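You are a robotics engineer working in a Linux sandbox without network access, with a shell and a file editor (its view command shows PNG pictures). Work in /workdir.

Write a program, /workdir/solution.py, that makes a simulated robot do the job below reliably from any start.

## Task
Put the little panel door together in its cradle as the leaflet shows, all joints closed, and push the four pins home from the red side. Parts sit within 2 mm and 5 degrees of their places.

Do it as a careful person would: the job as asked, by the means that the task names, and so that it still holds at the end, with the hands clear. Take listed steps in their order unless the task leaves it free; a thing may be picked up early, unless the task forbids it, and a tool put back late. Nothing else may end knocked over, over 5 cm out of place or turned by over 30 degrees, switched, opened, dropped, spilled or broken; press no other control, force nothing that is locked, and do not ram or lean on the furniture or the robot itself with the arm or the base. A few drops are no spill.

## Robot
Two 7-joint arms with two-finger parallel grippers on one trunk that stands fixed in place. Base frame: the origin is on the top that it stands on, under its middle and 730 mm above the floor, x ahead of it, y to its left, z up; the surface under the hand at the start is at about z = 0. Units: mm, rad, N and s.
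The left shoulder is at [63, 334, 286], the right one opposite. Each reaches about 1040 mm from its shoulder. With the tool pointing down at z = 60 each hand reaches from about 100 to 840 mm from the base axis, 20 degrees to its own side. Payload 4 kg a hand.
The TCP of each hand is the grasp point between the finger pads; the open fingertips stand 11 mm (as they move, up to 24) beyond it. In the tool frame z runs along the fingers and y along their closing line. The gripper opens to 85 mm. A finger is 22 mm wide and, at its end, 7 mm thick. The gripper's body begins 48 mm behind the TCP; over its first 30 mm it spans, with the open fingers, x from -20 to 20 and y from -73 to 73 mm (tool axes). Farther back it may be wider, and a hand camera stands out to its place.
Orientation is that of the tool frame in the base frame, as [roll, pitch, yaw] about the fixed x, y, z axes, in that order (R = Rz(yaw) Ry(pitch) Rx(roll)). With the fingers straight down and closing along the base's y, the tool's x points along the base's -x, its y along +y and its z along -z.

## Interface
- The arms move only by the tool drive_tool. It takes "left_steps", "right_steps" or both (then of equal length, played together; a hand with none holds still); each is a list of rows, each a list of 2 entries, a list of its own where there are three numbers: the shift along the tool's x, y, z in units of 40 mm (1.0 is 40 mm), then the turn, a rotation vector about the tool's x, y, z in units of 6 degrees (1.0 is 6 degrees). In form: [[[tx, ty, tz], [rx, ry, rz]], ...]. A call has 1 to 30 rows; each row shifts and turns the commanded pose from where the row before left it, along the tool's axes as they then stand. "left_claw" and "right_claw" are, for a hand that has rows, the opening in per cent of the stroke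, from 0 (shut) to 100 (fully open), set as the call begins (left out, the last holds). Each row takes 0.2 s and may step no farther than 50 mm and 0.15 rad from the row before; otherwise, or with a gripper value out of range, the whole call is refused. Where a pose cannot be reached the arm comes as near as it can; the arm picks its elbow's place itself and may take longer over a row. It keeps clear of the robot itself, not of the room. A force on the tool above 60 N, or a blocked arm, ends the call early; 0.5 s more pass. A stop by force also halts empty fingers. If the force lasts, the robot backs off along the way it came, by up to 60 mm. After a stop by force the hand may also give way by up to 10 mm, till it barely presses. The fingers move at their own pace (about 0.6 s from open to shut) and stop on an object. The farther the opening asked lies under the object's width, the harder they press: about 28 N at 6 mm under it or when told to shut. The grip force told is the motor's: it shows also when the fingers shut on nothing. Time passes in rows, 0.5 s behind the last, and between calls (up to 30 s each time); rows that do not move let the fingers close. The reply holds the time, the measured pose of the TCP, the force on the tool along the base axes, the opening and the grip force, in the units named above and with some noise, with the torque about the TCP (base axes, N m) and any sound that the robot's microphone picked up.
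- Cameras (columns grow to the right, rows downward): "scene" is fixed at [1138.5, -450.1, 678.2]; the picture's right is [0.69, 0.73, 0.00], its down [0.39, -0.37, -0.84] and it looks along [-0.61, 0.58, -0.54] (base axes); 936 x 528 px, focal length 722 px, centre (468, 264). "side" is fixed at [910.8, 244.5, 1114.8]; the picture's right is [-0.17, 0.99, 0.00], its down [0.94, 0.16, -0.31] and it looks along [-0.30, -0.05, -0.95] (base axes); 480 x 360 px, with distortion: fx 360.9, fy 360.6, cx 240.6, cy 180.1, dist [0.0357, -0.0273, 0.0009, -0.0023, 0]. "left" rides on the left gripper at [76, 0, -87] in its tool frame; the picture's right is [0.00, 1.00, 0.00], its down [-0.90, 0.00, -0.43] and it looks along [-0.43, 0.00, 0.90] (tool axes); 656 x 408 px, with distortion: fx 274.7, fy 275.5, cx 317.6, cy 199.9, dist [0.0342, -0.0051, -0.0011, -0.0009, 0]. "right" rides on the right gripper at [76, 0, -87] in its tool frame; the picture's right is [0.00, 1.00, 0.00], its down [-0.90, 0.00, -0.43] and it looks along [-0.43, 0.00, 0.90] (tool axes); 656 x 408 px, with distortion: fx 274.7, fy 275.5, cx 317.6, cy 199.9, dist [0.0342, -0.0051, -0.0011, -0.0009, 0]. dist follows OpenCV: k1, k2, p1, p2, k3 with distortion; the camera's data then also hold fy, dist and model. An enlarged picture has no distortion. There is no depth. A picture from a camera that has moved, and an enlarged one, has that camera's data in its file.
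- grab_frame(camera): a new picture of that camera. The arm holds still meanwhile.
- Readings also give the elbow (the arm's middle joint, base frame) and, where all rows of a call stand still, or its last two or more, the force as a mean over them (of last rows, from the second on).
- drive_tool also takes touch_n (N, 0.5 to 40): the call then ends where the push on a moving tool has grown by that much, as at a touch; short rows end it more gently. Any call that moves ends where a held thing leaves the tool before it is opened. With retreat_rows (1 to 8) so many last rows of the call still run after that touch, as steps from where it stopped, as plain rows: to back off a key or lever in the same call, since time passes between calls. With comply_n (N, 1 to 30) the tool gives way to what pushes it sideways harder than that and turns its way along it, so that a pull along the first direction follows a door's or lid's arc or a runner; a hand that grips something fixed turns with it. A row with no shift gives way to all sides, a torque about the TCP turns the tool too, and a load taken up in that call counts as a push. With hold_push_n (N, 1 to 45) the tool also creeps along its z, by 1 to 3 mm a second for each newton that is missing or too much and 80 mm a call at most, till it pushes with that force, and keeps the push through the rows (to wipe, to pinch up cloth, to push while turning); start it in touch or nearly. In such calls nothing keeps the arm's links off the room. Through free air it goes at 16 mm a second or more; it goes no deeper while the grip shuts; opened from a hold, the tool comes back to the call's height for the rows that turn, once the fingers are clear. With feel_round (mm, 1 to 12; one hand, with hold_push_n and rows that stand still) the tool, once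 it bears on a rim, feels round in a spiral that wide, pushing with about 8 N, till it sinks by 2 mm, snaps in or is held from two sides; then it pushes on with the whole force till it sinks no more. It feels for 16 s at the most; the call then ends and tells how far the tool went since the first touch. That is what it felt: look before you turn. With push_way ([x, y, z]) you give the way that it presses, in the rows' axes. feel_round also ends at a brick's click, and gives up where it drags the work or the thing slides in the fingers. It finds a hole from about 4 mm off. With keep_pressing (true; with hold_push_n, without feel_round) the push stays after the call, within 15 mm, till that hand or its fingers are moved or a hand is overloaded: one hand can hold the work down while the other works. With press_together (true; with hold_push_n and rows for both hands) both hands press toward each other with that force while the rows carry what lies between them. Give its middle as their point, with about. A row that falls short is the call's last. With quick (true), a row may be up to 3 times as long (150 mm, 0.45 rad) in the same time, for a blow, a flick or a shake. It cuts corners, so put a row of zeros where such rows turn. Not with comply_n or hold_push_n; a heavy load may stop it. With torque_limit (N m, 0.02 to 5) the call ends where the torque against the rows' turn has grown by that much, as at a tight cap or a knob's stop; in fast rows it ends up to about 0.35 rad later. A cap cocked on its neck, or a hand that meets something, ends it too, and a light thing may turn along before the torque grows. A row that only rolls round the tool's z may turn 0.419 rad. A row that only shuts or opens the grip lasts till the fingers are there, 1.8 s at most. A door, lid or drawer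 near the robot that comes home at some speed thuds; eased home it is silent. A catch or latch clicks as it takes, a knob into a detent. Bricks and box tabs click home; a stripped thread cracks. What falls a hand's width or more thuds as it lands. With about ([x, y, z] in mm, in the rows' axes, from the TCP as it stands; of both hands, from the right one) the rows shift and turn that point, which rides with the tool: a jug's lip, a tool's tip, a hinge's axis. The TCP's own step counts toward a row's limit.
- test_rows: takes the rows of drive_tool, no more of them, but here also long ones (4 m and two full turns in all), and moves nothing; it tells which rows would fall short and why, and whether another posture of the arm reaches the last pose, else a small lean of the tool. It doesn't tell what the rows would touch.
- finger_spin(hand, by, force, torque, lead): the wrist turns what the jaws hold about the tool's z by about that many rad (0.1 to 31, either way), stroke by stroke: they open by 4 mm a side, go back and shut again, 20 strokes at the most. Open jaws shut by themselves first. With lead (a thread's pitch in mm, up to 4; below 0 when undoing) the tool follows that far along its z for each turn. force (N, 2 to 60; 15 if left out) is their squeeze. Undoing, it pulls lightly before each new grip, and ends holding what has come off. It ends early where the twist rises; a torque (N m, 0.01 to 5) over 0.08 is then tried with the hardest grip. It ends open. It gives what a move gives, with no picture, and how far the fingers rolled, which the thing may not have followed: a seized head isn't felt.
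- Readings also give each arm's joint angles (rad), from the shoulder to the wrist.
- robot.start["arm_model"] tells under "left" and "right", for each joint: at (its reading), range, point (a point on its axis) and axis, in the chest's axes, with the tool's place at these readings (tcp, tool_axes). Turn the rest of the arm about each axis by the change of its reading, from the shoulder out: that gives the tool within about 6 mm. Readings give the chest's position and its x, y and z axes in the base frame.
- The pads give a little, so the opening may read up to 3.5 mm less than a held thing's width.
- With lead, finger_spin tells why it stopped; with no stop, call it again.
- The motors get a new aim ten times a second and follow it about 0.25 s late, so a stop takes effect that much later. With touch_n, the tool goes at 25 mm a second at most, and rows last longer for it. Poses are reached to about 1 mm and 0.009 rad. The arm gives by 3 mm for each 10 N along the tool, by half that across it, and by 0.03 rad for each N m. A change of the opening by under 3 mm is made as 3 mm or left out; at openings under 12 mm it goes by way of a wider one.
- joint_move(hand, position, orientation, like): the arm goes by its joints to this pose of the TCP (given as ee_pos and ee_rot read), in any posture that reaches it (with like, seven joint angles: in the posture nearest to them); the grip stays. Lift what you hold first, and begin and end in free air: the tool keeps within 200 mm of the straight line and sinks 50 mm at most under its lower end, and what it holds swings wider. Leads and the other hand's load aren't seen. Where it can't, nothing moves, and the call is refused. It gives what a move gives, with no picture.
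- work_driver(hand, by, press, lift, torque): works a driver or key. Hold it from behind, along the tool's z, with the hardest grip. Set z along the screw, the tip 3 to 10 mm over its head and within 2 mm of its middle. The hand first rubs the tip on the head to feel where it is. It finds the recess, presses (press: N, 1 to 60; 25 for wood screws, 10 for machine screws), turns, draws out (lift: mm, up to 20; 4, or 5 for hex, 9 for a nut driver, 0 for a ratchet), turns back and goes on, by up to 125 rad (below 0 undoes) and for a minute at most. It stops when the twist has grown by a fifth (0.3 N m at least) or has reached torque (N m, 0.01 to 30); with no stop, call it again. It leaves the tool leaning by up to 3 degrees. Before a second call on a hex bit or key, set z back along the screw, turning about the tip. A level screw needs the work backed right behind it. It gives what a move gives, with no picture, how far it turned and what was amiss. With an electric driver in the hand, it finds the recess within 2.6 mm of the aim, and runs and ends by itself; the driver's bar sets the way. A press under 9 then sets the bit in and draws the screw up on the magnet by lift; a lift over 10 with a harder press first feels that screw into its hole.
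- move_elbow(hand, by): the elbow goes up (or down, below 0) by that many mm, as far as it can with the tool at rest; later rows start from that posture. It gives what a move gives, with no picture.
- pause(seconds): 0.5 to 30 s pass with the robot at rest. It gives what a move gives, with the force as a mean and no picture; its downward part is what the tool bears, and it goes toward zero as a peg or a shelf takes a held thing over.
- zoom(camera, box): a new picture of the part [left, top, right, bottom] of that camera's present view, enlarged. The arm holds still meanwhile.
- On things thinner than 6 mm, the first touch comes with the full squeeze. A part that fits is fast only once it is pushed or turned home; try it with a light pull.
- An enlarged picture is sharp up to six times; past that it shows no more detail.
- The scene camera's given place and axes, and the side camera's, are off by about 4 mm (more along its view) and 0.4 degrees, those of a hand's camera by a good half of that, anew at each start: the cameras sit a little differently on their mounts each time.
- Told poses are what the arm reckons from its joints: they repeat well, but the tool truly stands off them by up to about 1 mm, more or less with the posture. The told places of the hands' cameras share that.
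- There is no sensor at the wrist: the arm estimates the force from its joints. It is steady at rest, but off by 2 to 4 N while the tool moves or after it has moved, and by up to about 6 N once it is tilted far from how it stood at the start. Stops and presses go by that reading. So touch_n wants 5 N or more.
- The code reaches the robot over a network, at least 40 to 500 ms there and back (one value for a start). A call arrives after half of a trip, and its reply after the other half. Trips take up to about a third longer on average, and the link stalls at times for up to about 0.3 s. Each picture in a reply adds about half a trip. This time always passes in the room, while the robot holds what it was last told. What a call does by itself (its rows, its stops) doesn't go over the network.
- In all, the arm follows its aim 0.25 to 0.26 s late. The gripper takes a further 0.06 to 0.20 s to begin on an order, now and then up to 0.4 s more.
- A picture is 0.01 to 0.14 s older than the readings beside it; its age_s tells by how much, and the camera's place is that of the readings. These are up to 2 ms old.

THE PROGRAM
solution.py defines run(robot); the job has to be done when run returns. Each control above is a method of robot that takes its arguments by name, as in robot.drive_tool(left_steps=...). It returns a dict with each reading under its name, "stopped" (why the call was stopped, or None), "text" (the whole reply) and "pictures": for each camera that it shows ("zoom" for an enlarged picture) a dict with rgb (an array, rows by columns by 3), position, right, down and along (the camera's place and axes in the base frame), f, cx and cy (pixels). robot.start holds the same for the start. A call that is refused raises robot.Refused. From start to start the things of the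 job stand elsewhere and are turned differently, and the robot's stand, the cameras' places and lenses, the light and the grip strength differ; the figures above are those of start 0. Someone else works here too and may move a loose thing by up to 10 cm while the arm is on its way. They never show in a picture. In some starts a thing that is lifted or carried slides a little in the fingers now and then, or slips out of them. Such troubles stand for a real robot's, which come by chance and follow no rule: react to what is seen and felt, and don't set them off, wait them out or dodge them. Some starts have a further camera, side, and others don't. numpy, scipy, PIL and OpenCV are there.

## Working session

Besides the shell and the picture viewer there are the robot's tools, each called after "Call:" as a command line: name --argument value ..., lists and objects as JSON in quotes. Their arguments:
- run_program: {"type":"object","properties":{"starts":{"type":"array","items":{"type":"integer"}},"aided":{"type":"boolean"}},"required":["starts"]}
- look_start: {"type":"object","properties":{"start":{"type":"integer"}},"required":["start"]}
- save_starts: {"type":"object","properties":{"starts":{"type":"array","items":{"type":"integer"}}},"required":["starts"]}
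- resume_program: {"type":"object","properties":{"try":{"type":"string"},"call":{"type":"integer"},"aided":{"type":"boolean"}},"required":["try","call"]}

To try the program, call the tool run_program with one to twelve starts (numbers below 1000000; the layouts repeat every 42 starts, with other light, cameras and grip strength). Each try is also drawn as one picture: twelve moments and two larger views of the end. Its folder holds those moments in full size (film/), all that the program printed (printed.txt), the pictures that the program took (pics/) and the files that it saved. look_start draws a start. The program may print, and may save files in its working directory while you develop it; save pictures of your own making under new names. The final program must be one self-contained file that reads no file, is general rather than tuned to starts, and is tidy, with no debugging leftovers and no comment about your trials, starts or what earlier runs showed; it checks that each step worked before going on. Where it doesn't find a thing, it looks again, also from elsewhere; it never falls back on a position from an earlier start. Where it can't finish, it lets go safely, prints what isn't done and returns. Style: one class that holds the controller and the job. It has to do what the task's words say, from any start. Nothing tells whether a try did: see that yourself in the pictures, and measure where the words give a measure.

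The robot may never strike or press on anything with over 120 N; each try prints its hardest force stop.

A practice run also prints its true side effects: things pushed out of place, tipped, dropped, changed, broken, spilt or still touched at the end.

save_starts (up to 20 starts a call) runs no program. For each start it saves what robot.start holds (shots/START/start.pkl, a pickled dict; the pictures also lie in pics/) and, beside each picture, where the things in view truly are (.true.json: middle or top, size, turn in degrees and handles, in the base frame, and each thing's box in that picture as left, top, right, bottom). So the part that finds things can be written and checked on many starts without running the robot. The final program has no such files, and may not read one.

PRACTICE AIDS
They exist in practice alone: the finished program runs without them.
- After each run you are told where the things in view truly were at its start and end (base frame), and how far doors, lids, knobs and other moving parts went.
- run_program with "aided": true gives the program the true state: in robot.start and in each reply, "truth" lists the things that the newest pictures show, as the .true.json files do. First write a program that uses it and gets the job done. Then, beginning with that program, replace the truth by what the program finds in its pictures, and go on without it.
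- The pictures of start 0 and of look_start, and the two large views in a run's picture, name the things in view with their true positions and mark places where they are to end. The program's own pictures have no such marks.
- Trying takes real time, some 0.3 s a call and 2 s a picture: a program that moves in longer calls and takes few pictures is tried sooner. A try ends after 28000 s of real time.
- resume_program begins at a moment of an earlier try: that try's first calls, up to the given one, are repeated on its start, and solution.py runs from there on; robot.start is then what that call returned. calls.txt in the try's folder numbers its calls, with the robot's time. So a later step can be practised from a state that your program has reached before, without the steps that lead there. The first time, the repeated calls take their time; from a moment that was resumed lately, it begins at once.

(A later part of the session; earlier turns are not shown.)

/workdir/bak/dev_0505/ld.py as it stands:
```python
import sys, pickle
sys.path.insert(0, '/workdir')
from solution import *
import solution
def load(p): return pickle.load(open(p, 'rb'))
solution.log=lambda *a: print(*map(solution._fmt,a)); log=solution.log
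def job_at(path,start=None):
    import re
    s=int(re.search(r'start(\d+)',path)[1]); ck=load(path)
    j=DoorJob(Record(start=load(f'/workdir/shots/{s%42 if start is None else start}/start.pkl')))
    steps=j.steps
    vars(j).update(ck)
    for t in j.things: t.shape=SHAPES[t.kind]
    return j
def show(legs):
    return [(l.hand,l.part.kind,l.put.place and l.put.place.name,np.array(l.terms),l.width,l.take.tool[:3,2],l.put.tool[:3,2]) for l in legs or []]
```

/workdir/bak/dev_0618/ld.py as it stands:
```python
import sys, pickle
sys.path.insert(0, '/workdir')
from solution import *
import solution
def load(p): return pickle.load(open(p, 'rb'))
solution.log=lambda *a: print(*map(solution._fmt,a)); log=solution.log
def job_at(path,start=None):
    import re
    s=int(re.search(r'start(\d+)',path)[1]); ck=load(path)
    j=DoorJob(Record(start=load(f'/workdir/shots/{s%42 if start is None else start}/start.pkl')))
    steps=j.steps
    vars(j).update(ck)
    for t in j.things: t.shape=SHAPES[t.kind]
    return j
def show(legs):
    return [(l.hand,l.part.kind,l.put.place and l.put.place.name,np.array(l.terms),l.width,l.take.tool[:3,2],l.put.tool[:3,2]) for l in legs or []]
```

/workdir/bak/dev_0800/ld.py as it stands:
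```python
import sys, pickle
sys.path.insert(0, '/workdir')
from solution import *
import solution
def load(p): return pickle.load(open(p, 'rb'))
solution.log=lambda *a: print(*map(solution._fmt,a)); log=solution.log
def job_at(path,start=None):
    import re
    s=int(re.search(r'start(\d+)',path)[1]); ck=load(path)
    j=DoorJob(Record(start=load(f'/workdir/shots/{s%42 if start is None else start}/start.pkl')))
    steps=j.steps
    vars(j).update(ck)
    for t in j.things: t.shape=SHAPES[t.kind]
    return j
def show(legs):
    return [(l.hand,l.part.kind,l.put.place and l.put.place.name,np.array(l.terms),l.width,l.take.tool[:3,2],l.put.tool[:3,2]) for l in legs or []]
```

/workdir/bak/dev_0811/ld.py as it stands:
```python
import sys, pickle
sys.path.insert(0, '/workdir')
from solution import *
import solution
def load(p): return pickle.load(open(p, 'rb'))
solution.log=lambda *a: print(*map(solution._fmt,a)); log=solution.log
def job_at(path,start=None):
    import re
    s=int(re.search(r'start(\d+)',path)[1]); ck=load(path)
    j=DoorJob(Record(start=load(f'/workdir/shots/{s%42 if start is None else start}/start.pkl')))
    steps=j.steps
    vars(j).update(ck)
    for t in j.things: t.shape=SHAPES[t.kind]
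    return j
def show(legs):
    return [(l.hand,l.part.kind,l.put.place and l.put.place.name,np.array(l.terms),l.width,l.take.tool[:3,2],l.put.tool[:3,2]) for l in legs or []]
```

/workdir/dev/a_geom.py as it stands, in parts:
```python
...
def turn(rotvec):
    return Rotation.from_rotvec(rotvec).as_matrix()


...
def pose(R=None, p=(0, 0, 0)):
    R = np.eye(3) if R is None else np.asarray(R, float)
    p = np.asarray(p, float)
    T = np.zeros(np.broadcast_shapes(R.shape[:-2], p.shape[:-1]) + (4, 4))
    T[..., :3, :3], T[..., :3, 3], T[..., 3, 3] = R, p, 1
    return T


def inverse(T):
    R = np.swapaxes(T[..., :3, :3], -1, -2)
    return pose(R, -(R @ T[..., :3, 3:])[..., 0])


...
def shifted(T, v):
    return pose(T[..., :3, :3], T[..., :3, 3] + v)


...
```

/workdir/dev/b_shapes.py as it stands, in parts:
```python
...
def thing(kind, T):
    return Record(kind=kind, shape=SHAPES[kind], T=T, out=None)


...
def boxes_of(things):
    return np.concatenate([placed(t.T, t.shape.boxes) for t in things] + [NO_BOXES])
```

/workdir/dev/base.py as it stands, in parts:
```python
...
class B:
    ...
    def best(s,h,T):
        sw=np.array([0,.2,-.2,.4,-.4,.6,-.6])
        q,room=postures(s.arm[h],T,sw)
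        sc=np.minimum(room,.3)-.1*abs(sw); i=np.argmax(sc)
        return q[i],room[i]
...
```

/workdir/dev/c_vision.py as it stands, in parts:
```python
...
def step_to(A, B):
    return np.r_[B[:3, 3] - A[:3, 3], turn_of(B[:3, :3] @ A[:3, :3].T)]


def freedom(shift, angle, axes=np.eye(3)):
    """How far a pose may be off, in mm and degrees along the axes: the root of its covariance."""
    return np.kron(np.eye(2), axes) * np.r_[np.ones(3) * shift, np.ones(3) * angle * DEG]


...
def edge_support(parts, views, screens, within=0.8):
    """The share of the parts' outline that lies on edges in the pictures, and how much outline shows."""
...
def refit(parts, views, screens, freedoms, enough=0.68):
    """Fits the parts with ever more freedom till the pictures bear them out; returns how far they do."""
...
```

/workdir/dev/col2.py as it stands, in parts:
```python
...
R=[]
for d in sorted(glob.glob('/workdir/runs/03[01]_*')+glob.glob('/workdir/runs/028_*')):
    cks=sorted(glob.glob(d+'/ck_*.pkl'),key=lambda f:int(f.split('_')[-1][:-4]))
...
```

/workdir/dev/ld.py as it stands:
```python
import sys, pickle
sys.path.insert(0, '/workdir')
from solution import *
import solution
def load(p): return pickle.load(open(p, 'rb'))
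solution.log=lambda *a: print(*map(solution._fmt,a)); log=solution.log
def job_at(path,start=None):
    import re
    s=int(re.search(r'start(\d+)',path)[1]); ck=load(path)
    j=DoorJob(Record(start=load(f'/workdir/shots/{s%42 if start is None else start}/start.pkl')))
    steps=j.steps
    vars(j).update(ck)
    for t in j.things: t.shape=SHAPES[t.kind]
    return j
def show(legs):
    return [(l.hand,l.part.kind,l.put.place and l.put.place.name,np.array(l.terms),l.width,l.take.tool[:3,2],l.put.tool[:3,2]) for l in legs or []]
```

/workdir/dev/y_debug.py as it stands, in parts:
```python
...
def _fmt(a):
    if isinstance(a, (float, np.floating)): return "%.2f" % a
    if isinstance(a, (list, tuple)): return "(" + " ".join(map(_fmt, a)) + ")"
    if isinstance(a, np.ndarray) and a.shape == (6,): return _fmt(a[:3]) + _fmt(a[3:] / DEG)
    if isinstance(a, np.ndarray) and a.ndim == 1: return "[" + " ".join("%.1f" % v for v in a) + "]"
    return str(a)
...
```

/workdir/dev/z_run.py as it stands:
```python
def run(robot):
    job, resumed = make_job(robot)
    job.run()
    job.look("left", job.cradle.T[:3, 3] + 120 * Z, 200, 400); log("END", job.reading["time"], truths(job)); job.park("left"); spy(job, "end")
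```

```bash
cd /workdir/dev && cat > ih.py <<'E'
from ld import *
import glob,time
solution.log=lambda *a:None
def wide(part,tool,views,screens):
    pad=tool@pose(p=8*Z); best=(0,None)
    for angle in (0,20,-20,40,-40,60,-60):
        for drop in (0,22):
            seen=thing(part.kind,shifted(pad@pose(turn(angle*DEG*Y))@inverse(pad)@part.T,-drop*(Z-tool[2,1]*tool[:3,1])))
            for size in (9,2):
                fit([seen],views,screens,freedom((size,0.4,size),(0.4,size,0.4),tool[:3,:3]))
            share=edge_support([seen],views,screens)[0]
            if share>best[0]: best=(share,seen.T)
    return best
for f in ['031_start47/sight_432','031_start47/sight_462','031_start47/sight_493','031_start47/sight_515','031_start47/sight_631','030_start21/sight_194','028_start22/sight_356','028_start7/sight_474']:
    g=glob.glob('/workdir/runs/'+f+'.pkl')
    if not g: continue
    vs,kind,T,th,tool,fr=load(g[0]); screens=boxes_of([thing(*t) for t in th]); part=thing(kind,T)
    t0=time.time(); s,T2=wide(part,tool,vs,screens); t1=time.time()-t0
    s1,T1=wide(part,tool,vs[:1],screens)
    print(f,kind,len(vs),'local %.2f'%refit([thing(kind,T)],vs,screens,fr,0.8),'wide %.2f'%s,solution._fmt(step_to(T,T2)),'own only %.2f'%s1,solution._fmt(step_to(T,T1)),'%.1fs'%t1)
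E
python3 ih.py; grep -H "hover panel" ../runs/0{28,30,31}_*/log.txt | awk '$(NF-2)<0.6' | cut -c9-130
```

```text
031_start47/sight_432 panel 2 local 0.37 wide 0.68 [-0.3 -0.6 -15.0][29.8 1.5 1.1] own only 0.71 [0.8 -20.6 -19.7][-68.1 0.5 -0.9] 1.1s
031_start47/sight_462 panel 2 local 0.38 wide 0.68 [0.3 6.8 -9.5][41.8 1.0 -0.2] own only 0.71 [0.1 19.3 -11.4][50.8 1.1 -0.0] 1.2s
031_start47/sight_493 panel 2 local 0.38 wide 0.73 [-0.1 -9.4 -12.0][-47.2 -1.8 0.1] own only 0.79 [-0.3 -13.3 -18.9][-37.6 -1.6 -0.1] 1.1s
031_start47/sight_515 panel 2 local 0.41 wide 0.72 [-0.0 -10.5 -13.5][-45.9 -1.2 0.1] own only 0.73 [0.5 2.8 -26.9][33.7 -0.7 1.0] 1.0s
030_start21/sight_194 end rail 2 local 0.63 wide 0.84 [5.4 -0.1 -11.6][0.1 10.2 -0.3] own only 0.81 [6.3 0.0 -11.4][0.0 11.1 -0.1] 1.0s
028_start22/sight_356 panel 2 local 0.56 wide 0.76 [-1.3 1.0 8.6][9.7 11.4 -0.1] own only 0.82 [-18.4 14.4 48.0][33.3 41.1 -0.1] 1.0s
028_start7/sight_474 pin 2 local 0.72 wide 0.72 [-19.4 5.1 -3.8][5.4 28.9 7.8] own only 0.72 [-19.4 5.1 -3.8][5.4 28.9 7.8] 0.5s
028_start16/log.txt:629 hover panel [0.2 10.7 0.0][-0.1 -0.3 -0.1] 0.57 120.12 0.89
028_start16/log.txt:648 hover panel [0.0 0.0 0.0][0.0 0.0 0.0] 0.43 111.21 -0.56
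028_start16/log.txt:651 hover panel [0.0 0.0 0.0][0.0 0.0 0.0] 0.39 111.68 -0.29
028_start16/log.txt:661 hover panel [0.0 0.0 0.0][0.0 0.0 0.0] 0.40 111.15 -0.61
028_start16/log.txt:664 hover panel [0.0 0.0 0.0][0.0 0.0 0.0] 0.41 111.61 -0.64
028_start16/log.txt:673 hover panel [0.0 0.0 0.0][0.0 0.0 0.0] 0.34 158.35 -0.12
028_start16/log.txt:688 hover panel [-0.8 4.4 -0.0][-0.0 -0.2 1.0] 0.49 119.76 0.93
028_start16/log.txt:691 hover panel [0.0 0.0 0.0][0.0 0.0 0.0] 0.41 111.72 0.77
028_start16/log.txt:719 hover panel [0.0 0.0 0.0][0.0 0.0 0.0] 0.43 161.63 0.59
028_start22/log.txt:316 hover panel [-0.5 -6.0 -0.3][0.2 0.0 -2.2] 0.57 133.93 0.72
028_start22/log.txt:329 hover panel [-0.1 -0.9 -0.0][-0.7 -0.6 -0.2] 0.53 118.15 0.65
031_start25/log.txt:341 hover panel [0.2 -0.1 -0.7][0.2 0.5 0.5] 0.59 131.58 0.78
031_start47/log.txt:405 hover panel [4.5 1.2 0.2][0.2 -0.3 -1.9] 0.45 131.47 0.90
031_start47/log.txt:419 hover panel [4.8 -0.3 -0.1][-0.1 -0.8 -0.6] 0.46 130.65 0.81
031_start47/log.txt:422 hover panel [0.5 -1.3 -0.4][-0.3 0.1 -0.8] 0.47 138.30 0.88
```

```bash
cd /workdir && cat build.sh && wc -l dev/[a-h]_*.py dev/y_debug.py dev/z_run.py && cat dev/a_geom.py dev/b_shapes.py
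```

```text
#!/bin/bash
cd /workdir/dev && cat a_geom.py b_shapes.py c_vision.py d_find.py d_grasp.py e_motion.py f_survey.py g_plan.py h_job.py y_debug.py ${1:-z_run.py} > ../solution.py && cd .. && python3 -c "
import time; t=time.time(); import solution; print('import %.1fs'%(time.time()-t), {k:len(v.G) for k,v in solution.GRASPS.items()})"
   169 dev/a_geom.py
   289 dev/b_shapes.py
   242 dev/c_vision.py
   391 dev/d_find.py
   122 dev/d_grasp.py
   251 dev/e_motion.py
   172 dev/f_survey.py
   183 dev/g_plan.py
   601 dev/h_job.py
    82 dev/y_debug.py
     4 dev/z_run.py
  2506 total
"""Assembles the little panel door in its cradle and pins it from the red side.

Lengths are in mm, angles in rad, poses are 4 x 4 matrices in the robot's base frame.
"""
from collections import Counter
from itertools import chain, combinations, islice, product
from types import SimpleNamespace as Record

import cv2
import numpy as np
from scipy.sparse.csgraph import dijkstra
from scipy.spatial import ConvexHull
from scipy.spatial.transform import Rotation

X, Y, Z = np.eye(3)
DEG = np.pi / 180
HANDS = ("left", "right")


# ---------------------------------------------------------------- poses

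def unit(v):
    v = np.asarray(v, float)
    return v / np.maximum(np.linalg.norm(v, axis=-1, keepdims=True), 1e-12)


def turn(rotvec):
    return Rotation.from_rotvec(rotvec).as_matrix()


def turn_of(R):
    return Rotation.from_matrix(R).as_rotvec()


def pose(R=None, p=(0, 0, 0)):
    R = np.eye(3) if R is None else np.asarray(R, float)
    p = np.asarray(p, float)
    T = np.zeros(np.broadcast_shapes(R.shape[:-2], p.shape[:-1]) + (4, 4))
    T[..., :3, :3], T[..., :3, 3], T[..., 3, 3] = R, p, 1
    return T


def inverse(T):
    R = np.swapaxes(T[..., :3, :3], -1, -2)
    return pose(R, -(R @ T[..., :3, 3:])[..., 0])


def apply(T, points):
    return np.asarray(points, float) @ np.swapaxes(T[..., :3, :3], -1, -2) + (
        T[:3, 3] if T.ndim == 2 else T[..., None, :3, 3])


def trued(T):
    """T with the rounding errors of its rotation taken out."""
    return pose(Rotation.from_matrix(T[:3, :3]).as_matrix(), T[:3, 3])


def shifted(T, v):
    return pose(T[..., :3, :3], T[..., :3, 3] + v)


def frame(z, y):
    """The rotation with this z axis and with its y axis as near to y as it can be."""
    z = unit(z)
    x = unit(np.cross(y, z))
    return np.stack(np.broadcast_arrays(x, np.cross(z, x), z), -1)


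def between(A, B, share):
    """The poses at these shares of the straight way from A to B."""
    share = np.asarray(share, float)[..., None]
    R = A[:3, :3] @ turn(share * turn_of(A[:3, :3].T @ B[:3, :3]))
    return pose(R, A[:3, 3] + share * (B[:3, 3] - A[:3, 3]))


def apart(A, B):
    """The distance and the angle between two poses."""
    return np.linalg.norm(A[:3, 3] - B[:3, 3]), np.linalg.norm(turn_of(A[:3, :3].T @ B[:3, :3]))


def wrap(angle):
    return (angle + np.pi) % (2 * np.pi) - np.pi


def pointing_down(yaw):
    """The tool's orientation with the fingers straight down and the camera looking toward yaw."""
    return axis_turn(Z, yaw) @ np.diag([-1.0, 1, -1])


def among(item, items):
    return any(item is other for other in items)


# ---------------------------------------------------------------- arm kinematics

def axis_turn(axis, angle):
    K = np.cross(np.eye(3), axis)
    angle = np.asarray(angle, float)[..., None, None]
    return np.eye(3) + np.sin(angle) * K + (1 - np.cos(angle)) * (K @ K)


def arm_from_model(model, chest):
    """The arm's axes with all joints at zero, in the base frame."""
    points, axes = np.array(model["point"], float), unit(model["axis"])
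    tool = pose(np.array(model["tool_axes"]).T, model["tcp"])
    for i, angle in enumerate(model["at"]):
        R = axis_turn(axes[i], -angle)
        back = pose(R, points[i] - R @ points[i])
        points[i + 1:], axes[i + 1:], tool = apply(back, points[i + 1:]), axes[i + 1:] @ R.T, back @ tool
    points, axes, tool = apply(chest, points), axes @ chest[:3, :3].T, chest @ tool
    tool[:3, :3] = Rotation.from_matrix(tool[:3, :3]).as_matrix()
    return Record(points=points, axes=axes, tool=tool, limits=np.array(model["range"], float),
                  signs=np.sign(axes[:, 1] + axes[:, 2]), shoulder=np.r_[points[0, :2], points[1, 2]],
                  upper=points[3, 2] - points[1, 2], fore=points[5, 2] - points[3, 2],
                  hand=tool[2, 3] - points[5, 2])


def forward(arm, q):
    """The tool's pose, and a point on each joint's axis with that axis, at joint angles q."""
    q = np.asarray(q, float)
    T = pose(p=np.zeros(q.shape[:-1] + (3,)))
    points, axes = [], []
    for i in range(7):
        points.append(T[..., :3, :3] @ arm.points[i] + T[..., :3, 3])
        axes.append(T[..., :3, :3] @ arm.axes[i])
        R = axis_turn(arm.axes[i], q[..., i])
        T = T @ pose(R, arm.points[i] - R @ arm.points[i])
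    return T @ arm.tool, np.stack(points, -2), np.stack(axes, -2)


def postures(arm, T, swivel):
    """Joint angles that bring the tool about to T, the elbow swung from its highest place by swivel.

    Returns them with the room that is left to the nearest joint limit, below 0 if out of reach.
    """
    swivel = np.asarray(swivel, float)[..., None]
    line = T[..., :3, 3] - arm.hand * T[..., :3, 2] - arm.shoulder
    reach = np.linalg.norm(line, axis=-1, keepdims=True)
    way = line / reach
    lean = np.clip((reach ** 2 + arm.upper ** 2 - arm.fore ** 2) / (2 * reach * arm.upper), -1, 1)
    side = unit(np.cross(Z, way))
    out = np.cos(swivel) * np.cross(way, side) + np.sin(swivel) * side
    upper = lean * way + np.sqrt(1 - lean ** 2) * out
    fore = unit(line - arm.upper * upper)
    heading = np.arctan2(upper[..., 1], upper[..., 0])
    flip = np.where(np.abs(wrap(heading - np.arctan2(way[..., 1], way[..., 0]))) > np.pi / 2, -1, 1)
    a1, a2 = wrap(heading + (flip < 0) * np.pi), flip * np.arccos(np.clip(upper[..., 2], -1, 1))
    R = axis_turn(Z, a1) @ axis_turn(Y, a2)
    v = (fore[..., None, :] @ R)[..., 0, :]
    a3, a4 = np.arctan2(v[..., 1], v[..., 0]), np.arccos(np.clip(v[..., 2], -1, 1))
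    W = np.swapaxes(R @ axis_turn(Z, a3) @ axis_turn(Y, a4), -1, -2) @ T[..., :3, :3] @ arm.tool[:3, :3].T
    flip = np.where(W[..., 0, 2] < -0.5 * np.abs(W[..., 1, 2]), -1, 1)
    a5 = np.arctan2(flip * W[..., 1, 2], flip * W[..., 0, 2])
    a6 = flip * np.arccos(np.clip(W[..., 2, 2], -1, 1))
    a7 = np.arctan2(flip * W[..., 2, 1], -flip * W[..., 2, 0])
    q = np.stack(np.broadcast_arrays(a1, a2, a3, a4, a5, a6, a7), -1) * arm.signs
    room = np.minimum(q - arm.limits[:, 0], arm.limits[:, 1] - q).min(-1)
    return q, np.minimum(room, (arm.upper + arm.fore - reach[..., 0]) / 50)


def track(arm, q, T, rounds=4):
    """The joint angles nearest to q that put the tool at T."""
    q = np.array(q, float)
    for _ in range(rounds):
        now, points, axes = forward(arm, q)
        J = np.r_[np.cross(axes, now[:3, 3] - points).T / 300, axes.T]
        error = np.r_[(T[:3, 3] - now[:3, 3]) / 300, turn_of(T[:3, :3] @ now[:3, :3].T)]
        q += J.T @ np.linalg.solve(J @ J.T + 1e-4 * np.eye(6), error)
    return q


# ---------------------------------------------------------------- boxes and clearance
# A box is a 4 x 4 pose whose last row holds its half sizes.

def span(v):
    return (-v, v) if np.isscalar(v) else v


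def box(x, y, z):
    ends = np.array([span(x), span(y), span(z)], float)
    B = pose(p=ends.mean(1))
    B[3, :3] = np.abs(ends[:, 1] - ends[:, 0]) / 2
    return B


def bar(a, b, across, half_x, half_y):
    """A box from a to b, its y axis toward across."""
    a, b = np.asarray(a, float), np.asarray(b, float)
    B = pose(frame(b - a, across), (a + b) / 2)
    B[..., 3, 0], B[..., 3, 1], B[..., 3, 2] = half_x, half_y, np.linalg.norm(b - a, axis=-1) / 2
    return B


def placed(T, boxes):
    rigid = boxes.copy()
    rigid[..., 3, :3] = 0
    moved = T[..., None, :, :] @ rigid
    moved[..., 3, :3] = boxes[..., 3, :3]
    return moved


def grown(boxes, margin):
    boxes = np.array(boxes)
    boxes[..., 3, :3] += margin
    return boxes


def separation(A, B):
    """The widest gap along a separating axis for pairs of boxes, below 0 where they overlap."""
    a, b = A[:, 3, :3], B[:, 3, :3]
    R = np.swapaxes(A[:, :3, :3], 1, 2) @ B[:, :3, :3]
    t = np.einsum("nij,ni->nj", A[:, :3, :3], B[:, :3, 3] - A[:, :3, 3])
    S = np.abs(R)
    gap = np.maximum((np.abs(t) - a - np.einsum("nij,nj->ni", S, b)).max(1),
                     (np.abs(np.einsum("nij,ni->nj", R, t)) - b - np.einsum("nij,ni->nj", S, a)).max(1))
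    u, v = [1, 2, 0], [2, 0, 1]
    length = np.sqrt(np.maximum(1 - R ** 2, 0))
    cross = (np.abs(t[:, v, None] * R[:, u] - t[:, u, None] * R[:, v]) - a[:, u, None] * S[:, v]
             - a[:, v, None] * S[:, u] - b[:, None, u] * S[:, :, v] - b[:, None, v] * S[:, :, u])
    return np.maximum(gap, np.where(length > 0.05, cross / np.maximum(length, 0.05), -1e9).max((1, 2)))


def clearance(moving, fixed, cap=25.0):
    """For each set of boxes in moving (..., n, 4, 4), its least gap to the fixed boxes, at most cap."""
    flat = moving.reshape(-1, 4, 4)
    gaps = np.full(len(flat), float(cap))
    middles, size = flat[:, :3, 3].copy(), np.linalg.norm(flat[:, 3, :3], axis=1)
    if len(flat):
        low, high = (middles - size[:, None]).min(0), (middles + size[:, None]).max(0)
        fixed = fixed[separation(fixed, np.broadcast_to(box(*zip(low, high)), fixed.shape)) < cap]
    for B in fixed:
        outside = np.maximum(np.abs((middles - B[:3, 3]) @ B[:3, :3]) - B[3, :3], 0)
        near = np.nonzero(np.einsum("nc,nc->n", outside, outside) < (size + np.maximum(gaps, 0.01)) ** 2)[0]
        if len(near):
            gaps[near] = np.minimum(gaps[near], separation(flat[near], np.broadcast_to(B, (len(near), 4, 4))))
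    return gaps.reshape(moving.shape[:-2]).min(-1)


# ---------------------------------------------------------------- the robot's body

def fingertip(opening):
    """How far the fingertips stand beyond the TCP."""
    return np.sqrt(57 ** 2 - (opening / 2 - 6) ** 2) - 33


def finger_boxes(opening):
    w, tip = opening / 2, fingertip(opening)
    boxes = []
    for s in (-1, 1):
        knee = (0, s * (56 + 0.22 * w), -65 - 0.54 * w)
        boxes += [box(11, (s * w, s * (w + 7)), (tip - 38, tip)),
                  box(8, (s * (w + 7), s * (w + 13.5)), (tip - 40, tip - 7)),
                  box(15, (s * (w + 1.5), s * (w + 34)), (tip - 58, tip - 38)),
                  bar((0, s * (w + 7.5), tip - 48), (0, s * 13, -86), Y, 19.5, 6),
                  bar((0, s * (w + 27), tip - 48), knee, Y, 15, 8),
                  bar((0, s * 30, -88), np.array(knee) + (0, s * 6, -4), Y, 15, 9)]
    return np.array(boxes)


HAND_BODY = grown([box(15, 42, (-104, -49)), box(36, 36, (-146, -102)), box((-57, -30), 18, (-121, -83)),
                   box((64, 100), 17, (-118, -83)), box((36, 70), 8, (-129, -104)),
                   box((36, 80), 42, (-166, -140)), box(41, 41, (-355, -146))], 3)
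NO_BOXES = np.zeros((0, 4, 4))
ROOM = np.array([box(3000, 3000, (-200, 0)), box(75, 75, (0, 140)), box((-150, 35), 45, (140, 900)),
                 box((5, 115), (275, 385), (0, 350)), box((5, 115), (-385, -275), (0, 350))])


def wall(start, way, distance, height=2000):
    """A box over all that lies farther than distance from start, that way."""
    return bar(start + distance * way, start + (distance + 500) * way, Z, 2000, height)


def hand_boxes(opening):
    return np.concatenate([finger_boxes(opening), HAND_BODY])


def link_boxes(arm, q):
    """Boxes round the forearm and the outer half of the upper arm."""
    _, points, axes = forward(arm, q)
    ends = points[..., 2:4, :], points[..., [3, 5], :]
    way = unit(ends[1] - ends[0])
    return bar(ends[0] - 45 * way, ends[1] + 45 * way, axes[..., 3:4, :], 54, 54)


# ---------------------------------------------------------------- the things of the job

def block(x, y, z):
    return np.array(list(product(span(x), span(y), span(z))), float)


def mirrored(points, axis):
    return [points, points * (1 - 2 * axis)]


def circle(centre, radius, normal, corners=10):
    u = np.roll(normal, 1)
    angle = np.arange(corners)[:, None] * 2 * np.pi / corners
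    return np.array(centre) + radius * (np.cos(angle) * u + np.sin(angle) * np.cross(normal, u))


def patch(x, y, z):
    return block(x, y, (z, z))[[0, 2, 6, 4]]


def planes_of(pieces):
    """The face planes of convex pieces, padded to one length."""
    planes = [np.unique(np.round(ConvexHull(points).equations, 6) + 0.0, axis=0) for points in pieces]
    most = max(map(len, planes))
    return np.array([np.r_[p, np.tile([0, 0, 0, -1.0], (most - len(p), 1))] for p in planes])


def inside(planes, points):
    return ((planes[..., :3] @ points.T + planes[..., 3:]).max(1) < 1e-4).any(0)


def edges_of(points, planes):
    on = np.abs(points @ planes[:, :3].T + planes[:, 3]) < 1e-3
    for i, j in zip(*np.nonzero(np.triu(on.T.astype(int) @ on, 1) > 1)):
        ends = points[on[:, i] & on[:, j]]
        along = ends @ np.cross(planes[i, :3], planes[j, :3])
        if np.ptp(along) > 1e-3:
            yield ends[along.argmin()], ends[along.argmax()], planes[i, :3], planes[j, :3]


def face_spots(pieces, planes, count):
    """Points spread evenly over the outer faces, as rows of place, normal and the piece's number."""
    rng = np.random.default_rng(0)
    hulls = [ConvexHull(points) for points in pieces]
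    corners = np.concatenate([hull.points[hull.simplices] for hull in hulls])
    tags = np.concatenate([np.c_[hull.equations[:, :3], np.full(len(hull.simplices), i)]
                           for i, hull in enumerate(hulls)])
    area = np.linalg.norm(np.cross(corners[:, 1] - corners[:, 0], corners[:, 2] - corners[:, 0]), axis=1)
    chosen = rng.choice(len(area), 5 * count, p=area / area.sum())
    points = np.einsum("nk,nkc->nc", rng.dirichlet((1.5, 1.5, 1.5), len(chosen)), corners[chosen])
    free = ~np.any([inside(planes, points + reach * tags[chosen, :3]) for reach in (0.5, 7)], axis=0)
    return np.c_[points, tags[chosen]][free][:count]


def shape(pieces, colours, boxes, marks=(), same=(), step=7.0, smooth=False):
    """A thing's model: convex pieces with their colours, outlines marked on them, and coarse boxes.

    same lists the turns, in half turns, that leave the thing as it was.
    """
    planes = planes_of(pieces)
    edges = [edge for points, own in zip(pieces, planes) for edge in edges_of(points, own)]
    edges += [(a, b, normal, normal) for line, normal in marks for a, b in zip(line, np.roll(line, 1, 0))]
    samples = []
    for a, b, n1, n2 in edges:
        length = np.linalg.norm(b - a)
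        count = max(1, round(length / np.clip(length / 5, step / 2, step)))
        points = a + (np.arange(count)[:, None] + 0.5) / count * (b - a)
        filled = np.ones(count)
        if n1 is not n2:
            u, v = 0.1 * np.linalg.pinv(np.array([n1, n2])).T
            filled = np.sum([inside(planes, points + s * u + t * v) for s, t in product((-1, 1), repeat=2)], 0)
        samples += [np.r_[p, unit(b - a), n1, n2, length / count, f == 1] for p, f in zip(points, filled) if f % 2]
    samples, spots = np.array(samples), face_spots(pieces, planes, 150)
    colours = np.array(colours + colours[-1:] * (len(pieces) - len(colours)))
    corners = np.concatenate(pieces)
    return Record(planes=planes, points=samples[:, :3], along=samples[:, 3:6], span=samples[:, 12],
                  normals=samples[:, 6:12].reshape(-1, 2, 3), convex=samples[:, 13] > 0, smooth=smooth,
                  spots=spots[:, :3], spot_normals=spots[:, 3:6], spot_colours=colours[spots[:, 6].astype(int)],
                  boxes=np.array(boxes), radius=np.linalg.norm(corners, axis=1).max(), corners=corners,
                  same=[pose()] + [pose(turn(np.pi * axis)) for axis in same])


OAK, BEECH, GREY, RED, WALNUT, PAPER, PLAIN = range(7)
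BASE_TOP, BOARD_TOP = 40.0, 9.0
MORTISE_PITCH, RAIL_BODY, RAIL_END = 117.0, 59.0, 83.0
PIN_END, PIN_NECK = 26.0, -2.0


def cradle_shape():
    def fence(sign, top):
        return np.r_[block(85, (sign * 9.35, sign * 23.35), (40, top - 3)),
                     block(85, (sign * 12.3, sign * 23.35), (top, top))]
    stop = np.r_[block((135.6, 149.7), 20, (40, 51)), block((138.6, 149.7), 20, (54, 54))]
    return shape([block(150, 70, (0, 40)), fence(1, 64), fence(-1, 54), *mirrored(stop, X)], [BEECH],
                 [box(150, 70, (0, 40)), box(85, (9.4, 23.4), (40, 64)), box(85, (-23.4, -9.4), (40, 54)),
                  box((135.6, 150), 20, (40, 54)), box((-150, -135.6), 20, (40, 54))],
                 marks=[(patch(130, (-65, -45), 40), Z)], step=10)


def stile_shape():
    pieces = [block(135, 9, (-18, -10)), *mirrored(block(135, (3.05, 9), (-10, 18)), Y),
              *mirrored(block((127, 135), 3.05, (-10, 18)), X), *mirrored(block((10.1, 107), 3.05, (-10, 10.3)), X)]
    holes = [(circle((x * MORTISE_PITCH, 9 * y, 6), 4.1, y * Y), y * Y) for x, y in product((-1, 1), repeat=2)]
    return shape(pieces, [OAK], [box(135, 9, 18)], marks=holes, same=[Z], step=9)


def rail_shape(end):
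    tenon = np.r_[block(9.85, 2.8, (RAIL_BODY, RAIL_END - 3)), block(7.5, 1.8, (RAIL_END, RAIL_END))]
    pieces = [*mirrored(block(18, (3.05, 9), RAIL_BODY), Y), block((-18 if end else -10, 10), 3.05, RAIL_BODY),
              *mirrored(tenon, Z)]
    holes = [(circle((0, 2.8 * y, 71 * z), 4.4, y * Y), y * Y) for y, z in product((-1, 1), repeat=2)]
    return shape(pieces, [OAK], [box(18, 9, RAIL_BODY), box(9.9, 2.8, RAIL_END)], marks=holes if end else (),
                 same=[X] if end else [X, Y, Z], step=7)


def panel_shape():
    pieces = [np.r_[block(47.5, 2.6, 62.5), block(45.6, 1.3, 66.5)],
              np.r_[block(36.5, 2.6, 55.5), block(24.6, 6.9, 43.6)]]
    return shape(pieces, [WALNUT], [box(47.5, 2.6, 66.5), box(31, 7, 50)], same=[X, Y, Z], step=8)


def pin_shape():
    def lathe(*profile):
        return np.concatenate([circle((0, 0, z), r, Z, 20) for z, r in profile])
    head = lathe((PIN_NECK, 7.1), (PIN_NECK + 0.5, 7.55), (PIN_END - 1.2, 7.55), (PIN_END, 6.5))
    shaft = lathe((-PIN_END, 1.9), (-19.5, 3.8), (PIN_NECK, 3.8))
    return shape([head, shaft], [RED, PLAIN], [box(7, 7, (PIN_NECK, PIN_END)), box(3.5, 3.5, (-PIN_END, PIN_NECK))],
                 same=[k / 12 * Z for k in range(1, 24)], step=4, smooth=True)


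PANEL_STANDS, PANEL_IN_STAND = ((40, -5, 0), (-40, -100, 0)), pose(p=78.5 * Z)


def rail_board_shape():
    pieces = [block(125, 155, (0, 9)), block(110, (81, 109), (9, 35))]
    boxes = [box(125, 155, (0, 9)), box(110, (81, 109), (9, 35))]
    for at in PANEL_STANDS:
        pieces += [p + at for p in [block(55, 14, (9, 21)), *mirrored(block((40, 55), 14, (21, 49)), X)]]
        boxes += list(placed(pose(p=at), np.array([box(55, 14, (9, 21)), box((40, 55), 14, (21, 49)),
                                                   box((-55, -40), 14, (21, 49))])))
    slots = [(patch((x - 10.3, x + 10.3), (91.7, 98.3), 35), Z) for x in (-80, 0, 80)]
    return shape(pieces, [GREY, BEECH], boxes, marks=slots, step=12)


def stile_board_shape():
    holes = [(circle((-75, y, 35), 3.8, Z, 8), Z) for y in (-105, -35, 35, 105)]
    return shape([block(125, 155, (0, 9)), block((-88, -62), 125, (9, 35))], [GREY, BEECH],
                 [box(125, 155, (0, 9)), box((-88, -62), 125, (9, 35))], marks=holes, step=12)


def leaflet_shape():
    foot, top = np.array((0, -96, 1)), np.array((0, 55, 263))
    sheet = pose(frame(np.cross(X, top - foot), top - foot), foot)
    cells = [(apply(sheet, patch((x, x + 102), (y, y + 133), 0.5)), sheet[:3, 2])
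             for x, y in ((-204, 6), (0, 6), (-102, 139), (102, 139), (102, 6))]
    return shape([apply(sheet, block(210, (0, 302), 0.5))], [PAPER],
                 [bar(foot, top, Y, 210, 3), box(210, 96, (0, 2)), box(140, (20, 96), (0, 200))], marks=cells, step=16)


SHAPES = {"cradle": cradle_shape(), "stile": stile_shape(), "end rail": rail_shape(True),
          "centre rail": rail_shape(False), "panel": panel_shape(), "pin": pin_shape(),
          "rail board": rail_board_shape(), "stile board": stile_board_shape(), "leaflet": leaflet_shape()}


def thing(kind, T):
    return Record(kind=kind, shape=SHAPES[kind], T=T, out=None)


def family(kind):
    return kind.split()[-1]


def boxes_of(things):
    return np.concatenate([placed(t.T, t.shape.boxes) for t in things] + [NO_BOXES])
```

```bash
cd /workdir && cat dev/c_vision.py
```

```text
# ---------------------------------------------------------------- pictures

DOUBTFUL = 0.45    # with a smaller share of its outline on edges in the pictures, a thing is not there


def camera_pose(picture):
    axes = np.array([picture["right"], picture["down"], picture["along"]]).T
    return pose(Rotation.from_matrix(axes).as_matrix(), picture["position"])


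def view_of(picture, mount_fix, fingers):
    told = camera_pose(picture)
    return Record(rgb=picture["rgb"], told=told, T=told @ mount_fix, fingers=grown(fingers, 2),
                  f=picture["f"], centre=np.array([picture["cx"], picture["cy"]]) - 0.5, cache={})


def cached(work):
    """Keeps what is worked out from a view's pixels with that view."""
    def once(view, *args):
        if (work, args) not in view.cache:
            view.cache[work, args] = work(view, *args)
        return view.cache[work, args]
    return once


def project(view, points):
    p = apply(inverse(view.T), points)
    depth = np.maximum(p[..., 2], 1.0)
    return view.f * p[..., :2] / depth[..., None] + view.centre, depth


def rays(view, uv):
    return unit(np.concatenate([(uv - view.centre) / view.f, np.ones_like(uv[..., :1])], -1)) @ view.T[:3, :3].T


def in_frame(view, uv, margin=4):
    height, width = view.rgb.shape[:2]
    u, v = uv[..., 0], uv[..., 1]
    return (u > margin) & (v > margin) & (u < width - 1 - margin) & (v < height - 1 - margin)


def pixels(view, uv):
    """Row and column of the pixels nearest to uv."""
    height, width = view.rgb.shape[:2]
    return np.clip(uv[..., 1] + 0.5, 0, height - 1).astype(int), np.clip(uv[..., 0] + 0.5, 0, width - 1).astype(int)


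@cached
def tones(view, blur):
    """Brightness, warmth and yellowness, on a log scale so that shade changes only the first."""
    light = np.log(cv2.GaussianBlur(view.rgb.astype(np.float32), (0, 0), blur) + 10)
    return light @ np.float32([[0.35, 1, -1], [0.5, 0, 2], [0.15, -1, -1]])


def box_planes(boxes):
    normals = np.swapaxes(boxes[:, :3, :3], 1, 2)
    normals = np.concatenate([normals, -normals], 1)
    offsets = -np.einsum("bkc,bc->bk", normals, boxes[:, :3, 3]) - np.tile(boxes[:, 3, :3], 2)
    return np.concatenate([normals, offsets[..., None]], -1)


def blocked(points, eye, planes):
    """Which points have one of the convex pieces between them and the eye."""
    start = planes[..., :3] @ points.T + planes[..., 3:] + 0.05
    rate = (planes[..., :3] @ eye + planes[..., 3] + 0.05)[..., None] - start
    t = -start / np.where(np.abs(rate) < 1e-9, 1e-9, rate)
    enter, leave = np.where(rate < -1e-9, t, 0).max(1), np.where(rate < -1e-9, 1, t).min(1)
    return (np.minimum(leave, 1) > np.maximum(enter, 0) + 5e-4).any(0)


def in_sight(view, part, local, screens, wanted):
    """The numbers of those wanted points of the part that the view shows."""
    eye, world = view.T[:3, 3], apply(part.T, local)
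    keep = np.nonzero(wanted & in_frame(view, project(view, world)[0]))[0]
    keep = keep[~blocked(local[keep], apply(inverse(part.T), eye), part.shape.planes)]
    return keep[~blocked(world[keep], eye, box_planes(np.concatenate([view.fingers, grown(screens, -0.8)])))]


def outline(view, part, screens):
    """The points on the part's edges that the view shows, and how its moves shift them across the edges."""
    form, C = part.shape, view.T
    facing = np.einsum("nkc,nc->nk", form.normals, apply(inverse(part.T), C[:3, 3]) - form.points) > 0
    wanted = facing.any(1)
    if form.smooth:
        wanted &= (facing[:, 0] != facing[:, 1]) | (np.prod(form.normals, axis=1).sum(1) < 0.85)
    keep = in_sight(view, part, form.points, screens, wanted)
    points, along = apply(part.T, form.points[keep]), form.along[keep] @ part.T[:3, :3].T
    uv, depth = project(view, points)
    run = (project(view, points + 0.1 * along)[0] - uv) * 10 * form.span[keep, None]
    across, length = unit(run)[:, ::-1] * (-1, 1), np.linalg.norm(run, axis=1)
    shift = np.c_[across * view.f, -(across * (uv - view.centre)).sum(1)] / depth[:, None] @ C[:3, :3].T
    return Record(view=view, index=keep, points=points, uv=uv, run=run, across=across, scale=view.f / depth,
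                  weight=np.minimum(length / 8, 1.5), shift=shift)


def contrast(line, reach):
    """How strong an edge the picture has at each offset across the outline, up to reach mm off."""
    width = max(reach * np.median(line.scale), 2.5)
    step = max(0.5, width / 20)
    offsets = step * np.arange(-np.ceil(width / step) - 3, np.ceil(width / step) + 4)
    image = tones(line.view, 0.6 * 2 ** max(0, round(np.log2(step * 1.3))))
    grid = (line.uv[:, None, None] + line.across[:, None, None] * offsets[:, None, None]
            + line.run[:, None, None] * np.linspace(-0.4, 0.4, 5)[:, None]).astype(np.float32)
    profile = cv2.remap(image, grid.reshape(len(grid), -1, 2), None, cv2.INTER_LINEAR, borderMode=cv2.BORDER_REPLICATE)
    profile = profile.reshape(len(grid), -1, 5, 3).mean(2)
    return offsets[2:-2], np.linalg.norm((profile[:, 4:] - profile[:, :-4]) * (1, 0.7, 0.7), axis=-1), width


def peaks_of(strength):
    peak = np.zeros(strength.shape)
    peak[:, 1:-1] = (strength[:, 1:-1] > strength[:, :-2]) & (strength[:, 1:-1] >= strength[:, 2:])
    return peak * strength ** 2 / (strength ** 2 + 0.09 ** 2)


def nearest_edges(line, reach):
    """For each point of the outline the offset of the picture's edge in pixels, and how sure that edge is."""
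    offsets, strength, width = contrast(line, reach)
    peaks = peaks_of(strength)
    best = np.clip((peaks * np.exp(-2 * (offsets / width) ** 2)).argmax(1), 1, len(offsets) - 2)
    each = np.arange(len(best))
    before, at, after = (strength[each, best + k] for k in (-1, 0, 1))
    fine = np.clip(0.5 * (before - after) / np.minimum(before - 2 * at + after, -1e-6), -0.5, 0.5)
    return offsets[best] + fine * (offsets[1] - offsets[0]), peaks[each, best], width


def outlines(views, parts, screens):
    """The outlines of parts that move as one, about the middle of the first."""
    lines = [outline(view, part, np.concatenate([screens, boxes_of([p for p in parts if p is not part])]))
             for view, part in product(views, parts)]
    for line in lines:
        line.J = np.c_[line.shift, np.cross(line.points - parts[0].T[:3, 3], line.shift)]
    return [line for line in lines if len(line.uv) > 2]


def nudge(parts, step):
    middle = pose(p=parts[0].T[:3, 3])
    change = nudged(middle, step) @ inverse(middle)
    for part in parts:
        part.T = change @ part.T


def nudged(T, step):
    return pose(turn(step[3:]) @ T[:3, :3], T[:3, 3] + step[:3])


def step_to(A, B):
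    return np.r_[B[:3, 3] - A[:3, 3], turn_of(B[:3, :3] @ A[:3, :3].T)]


def freedom(shift, angle, axes=np.eye(3)):
    """How far a pose may be off, in mm and degrees along the axes: the root of its covariance."""
    return np.kron(np.eye(2), axes) * np.r_[np.ones(3) * shift, np.ones(3) * angle * DEG]


def snap(parts, views, screens, free):
    """Searches the poses that free allows for the one whose outline lies best on the pictures' edges."""
    lines = outlines(views, parts, screens)
    if not lines:
        return
    tables = []
    for line in lines:
        spread = np.linalg.norm(line.J @ free, axis=1) / line.scale
        offsets, strength, _ = contrast(line, 2.5 * np.percentile(spread, 80) + 1)
        tables.append((line, offsets, peaks_of(strength).astype(np.float32)))
    rng, kept = np.random.default_rng(0), np.zeros((1, 6))
    for spread, count in ((1.0, 1500), (0.45, 500), (0.2, 400), (0.1, 300)):
        tried = np.r_[kept, kept[rng.integers(len(kept), size=count)] + spread * rng.normal(size=(count, 6))]
        score = -0.3 * (tried ** 2).sum(1)
        for line, offsets, peaks in tables:
            blur = 0.8 + 3 * spread
            table = np.minimum(cv2.GaussianBlur(peaks, (25, 1), blur) * blur * 2.5, 1)
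            table -= table.mean(1, keepdims=True)
            table[:, [0, -1]] = 0
            at = (tried @ (line.J @ free).T - offsets[0]) / (offsets[1] - offsets[0]) + 0.5
            score += table[np.arange(len(table)), np.clip(at, 0, len(offsets) - 1).astype(int)] @ line.weight
        kept = tried[np.argsort(-score)[:max(4, int(24 * spread))]]
    nudge(parts, free @ kept[0])


def fit(parts, views, screens, free, reaches=(2.5, 1.6, 1.0, 0.7), search=True):
    """Moves the parts as one, as far as free lets them, till their edges lie on those in the pictures.

    Returns the covariance of the pose.
    """
    start, prior = parts[0].T, np.linalg.inv(free @ free.T)
    if search:
        snap(parts, views, screens, free)
    for reach in reaches:
        H, g = prior.copy(), prior @ step_to(parts[0].T, start)
        for line in outlines(views, parts, screens):
            offset, sure, width = nearest_edges(line, reach)
            weight = line.weight * sure / (1 + (3 * offset / width) ** 2) / (1 + (0.25 * line.scale) ** 2)
            H += line.J.T @ (line.J * weight[:, None])
            g += line.J.T @ (weight * offset)
        nudge(parts, np.linalg.solve(H, g))
    return np.linalg.inv(H)


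def calibrate(part, views, screens):
    """Fits a standing thing together with the camera's error on its mount, and returns that error."""
    H = np.diag(np.r_[freedom((5, 5, 0.3), (0.1, 0.1, 3)).diagonal(), freedom(2.5, 0.2).diagonal()] ** -2)
    g = np.zeros(12)
    for view in views:
        seen = thing(part.kind, part.T)
        view.T, R = view.told, view.told[:3, :3]
        fit([seen], [view], screens, freedom((4, 4, 3), (0.3, 0.3, 0.8)))
        spread = fit([seen], [view], screens, freedom(10, 3), search=False) + freedom(0.2, 0.03) ** 2
        lever = np.cross(R.T, (seen.T - view.T)[:3, 3]).T
        J = np.c_[np.eye(6), -np.block([[R, lever], [0 * R, R]])]
        H += J.T @ np.linalg.solve(spread, J)
        g += J.T @ np.linalg.solve(spread, step_to(part.T, seen.T))
    step = np.linalg.solve(H, g)
    part.T = nudged(part.T, step[:6])
    return nudged(pose(), step[6:])


def edge_support(parts, views, screens, within=0.8):
    """The share of the parts' outline that lies on edges in the pictures, and how much outline shows."""
    found = total = 0.0
    for line in outlines(views, parts, screens):
        offset, sure, _ = nearest_edges(line, within)
        found += line.weight @ (sure * np.exp(-0.5 * (offset / np.maximum(within * line.scale, 0.9)) ** 2))
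        total += line.weight.sum()
    return found / max(total, 1e-6), total


def refit(parts, views, screens, freedoms, enough=0.68):
    """Fits the parts with ever more freedom till the pictures bear them out; returns how far they do."""
    best, seen = 0.0, parts
    for free in freedoms:
        tried = [thing(part.kind, part.T) for part in parts]
        fit(tried, views, screens, free)
        share = edge_support(tried, views, screens)[0]
        if share > best + 0.04:
            best, seen = share, tried
        if best > enough:
            break
    for part, other in zip(parts, seen if best > DOUBTFUL else parts):
        part.T = other.T
    return best
```

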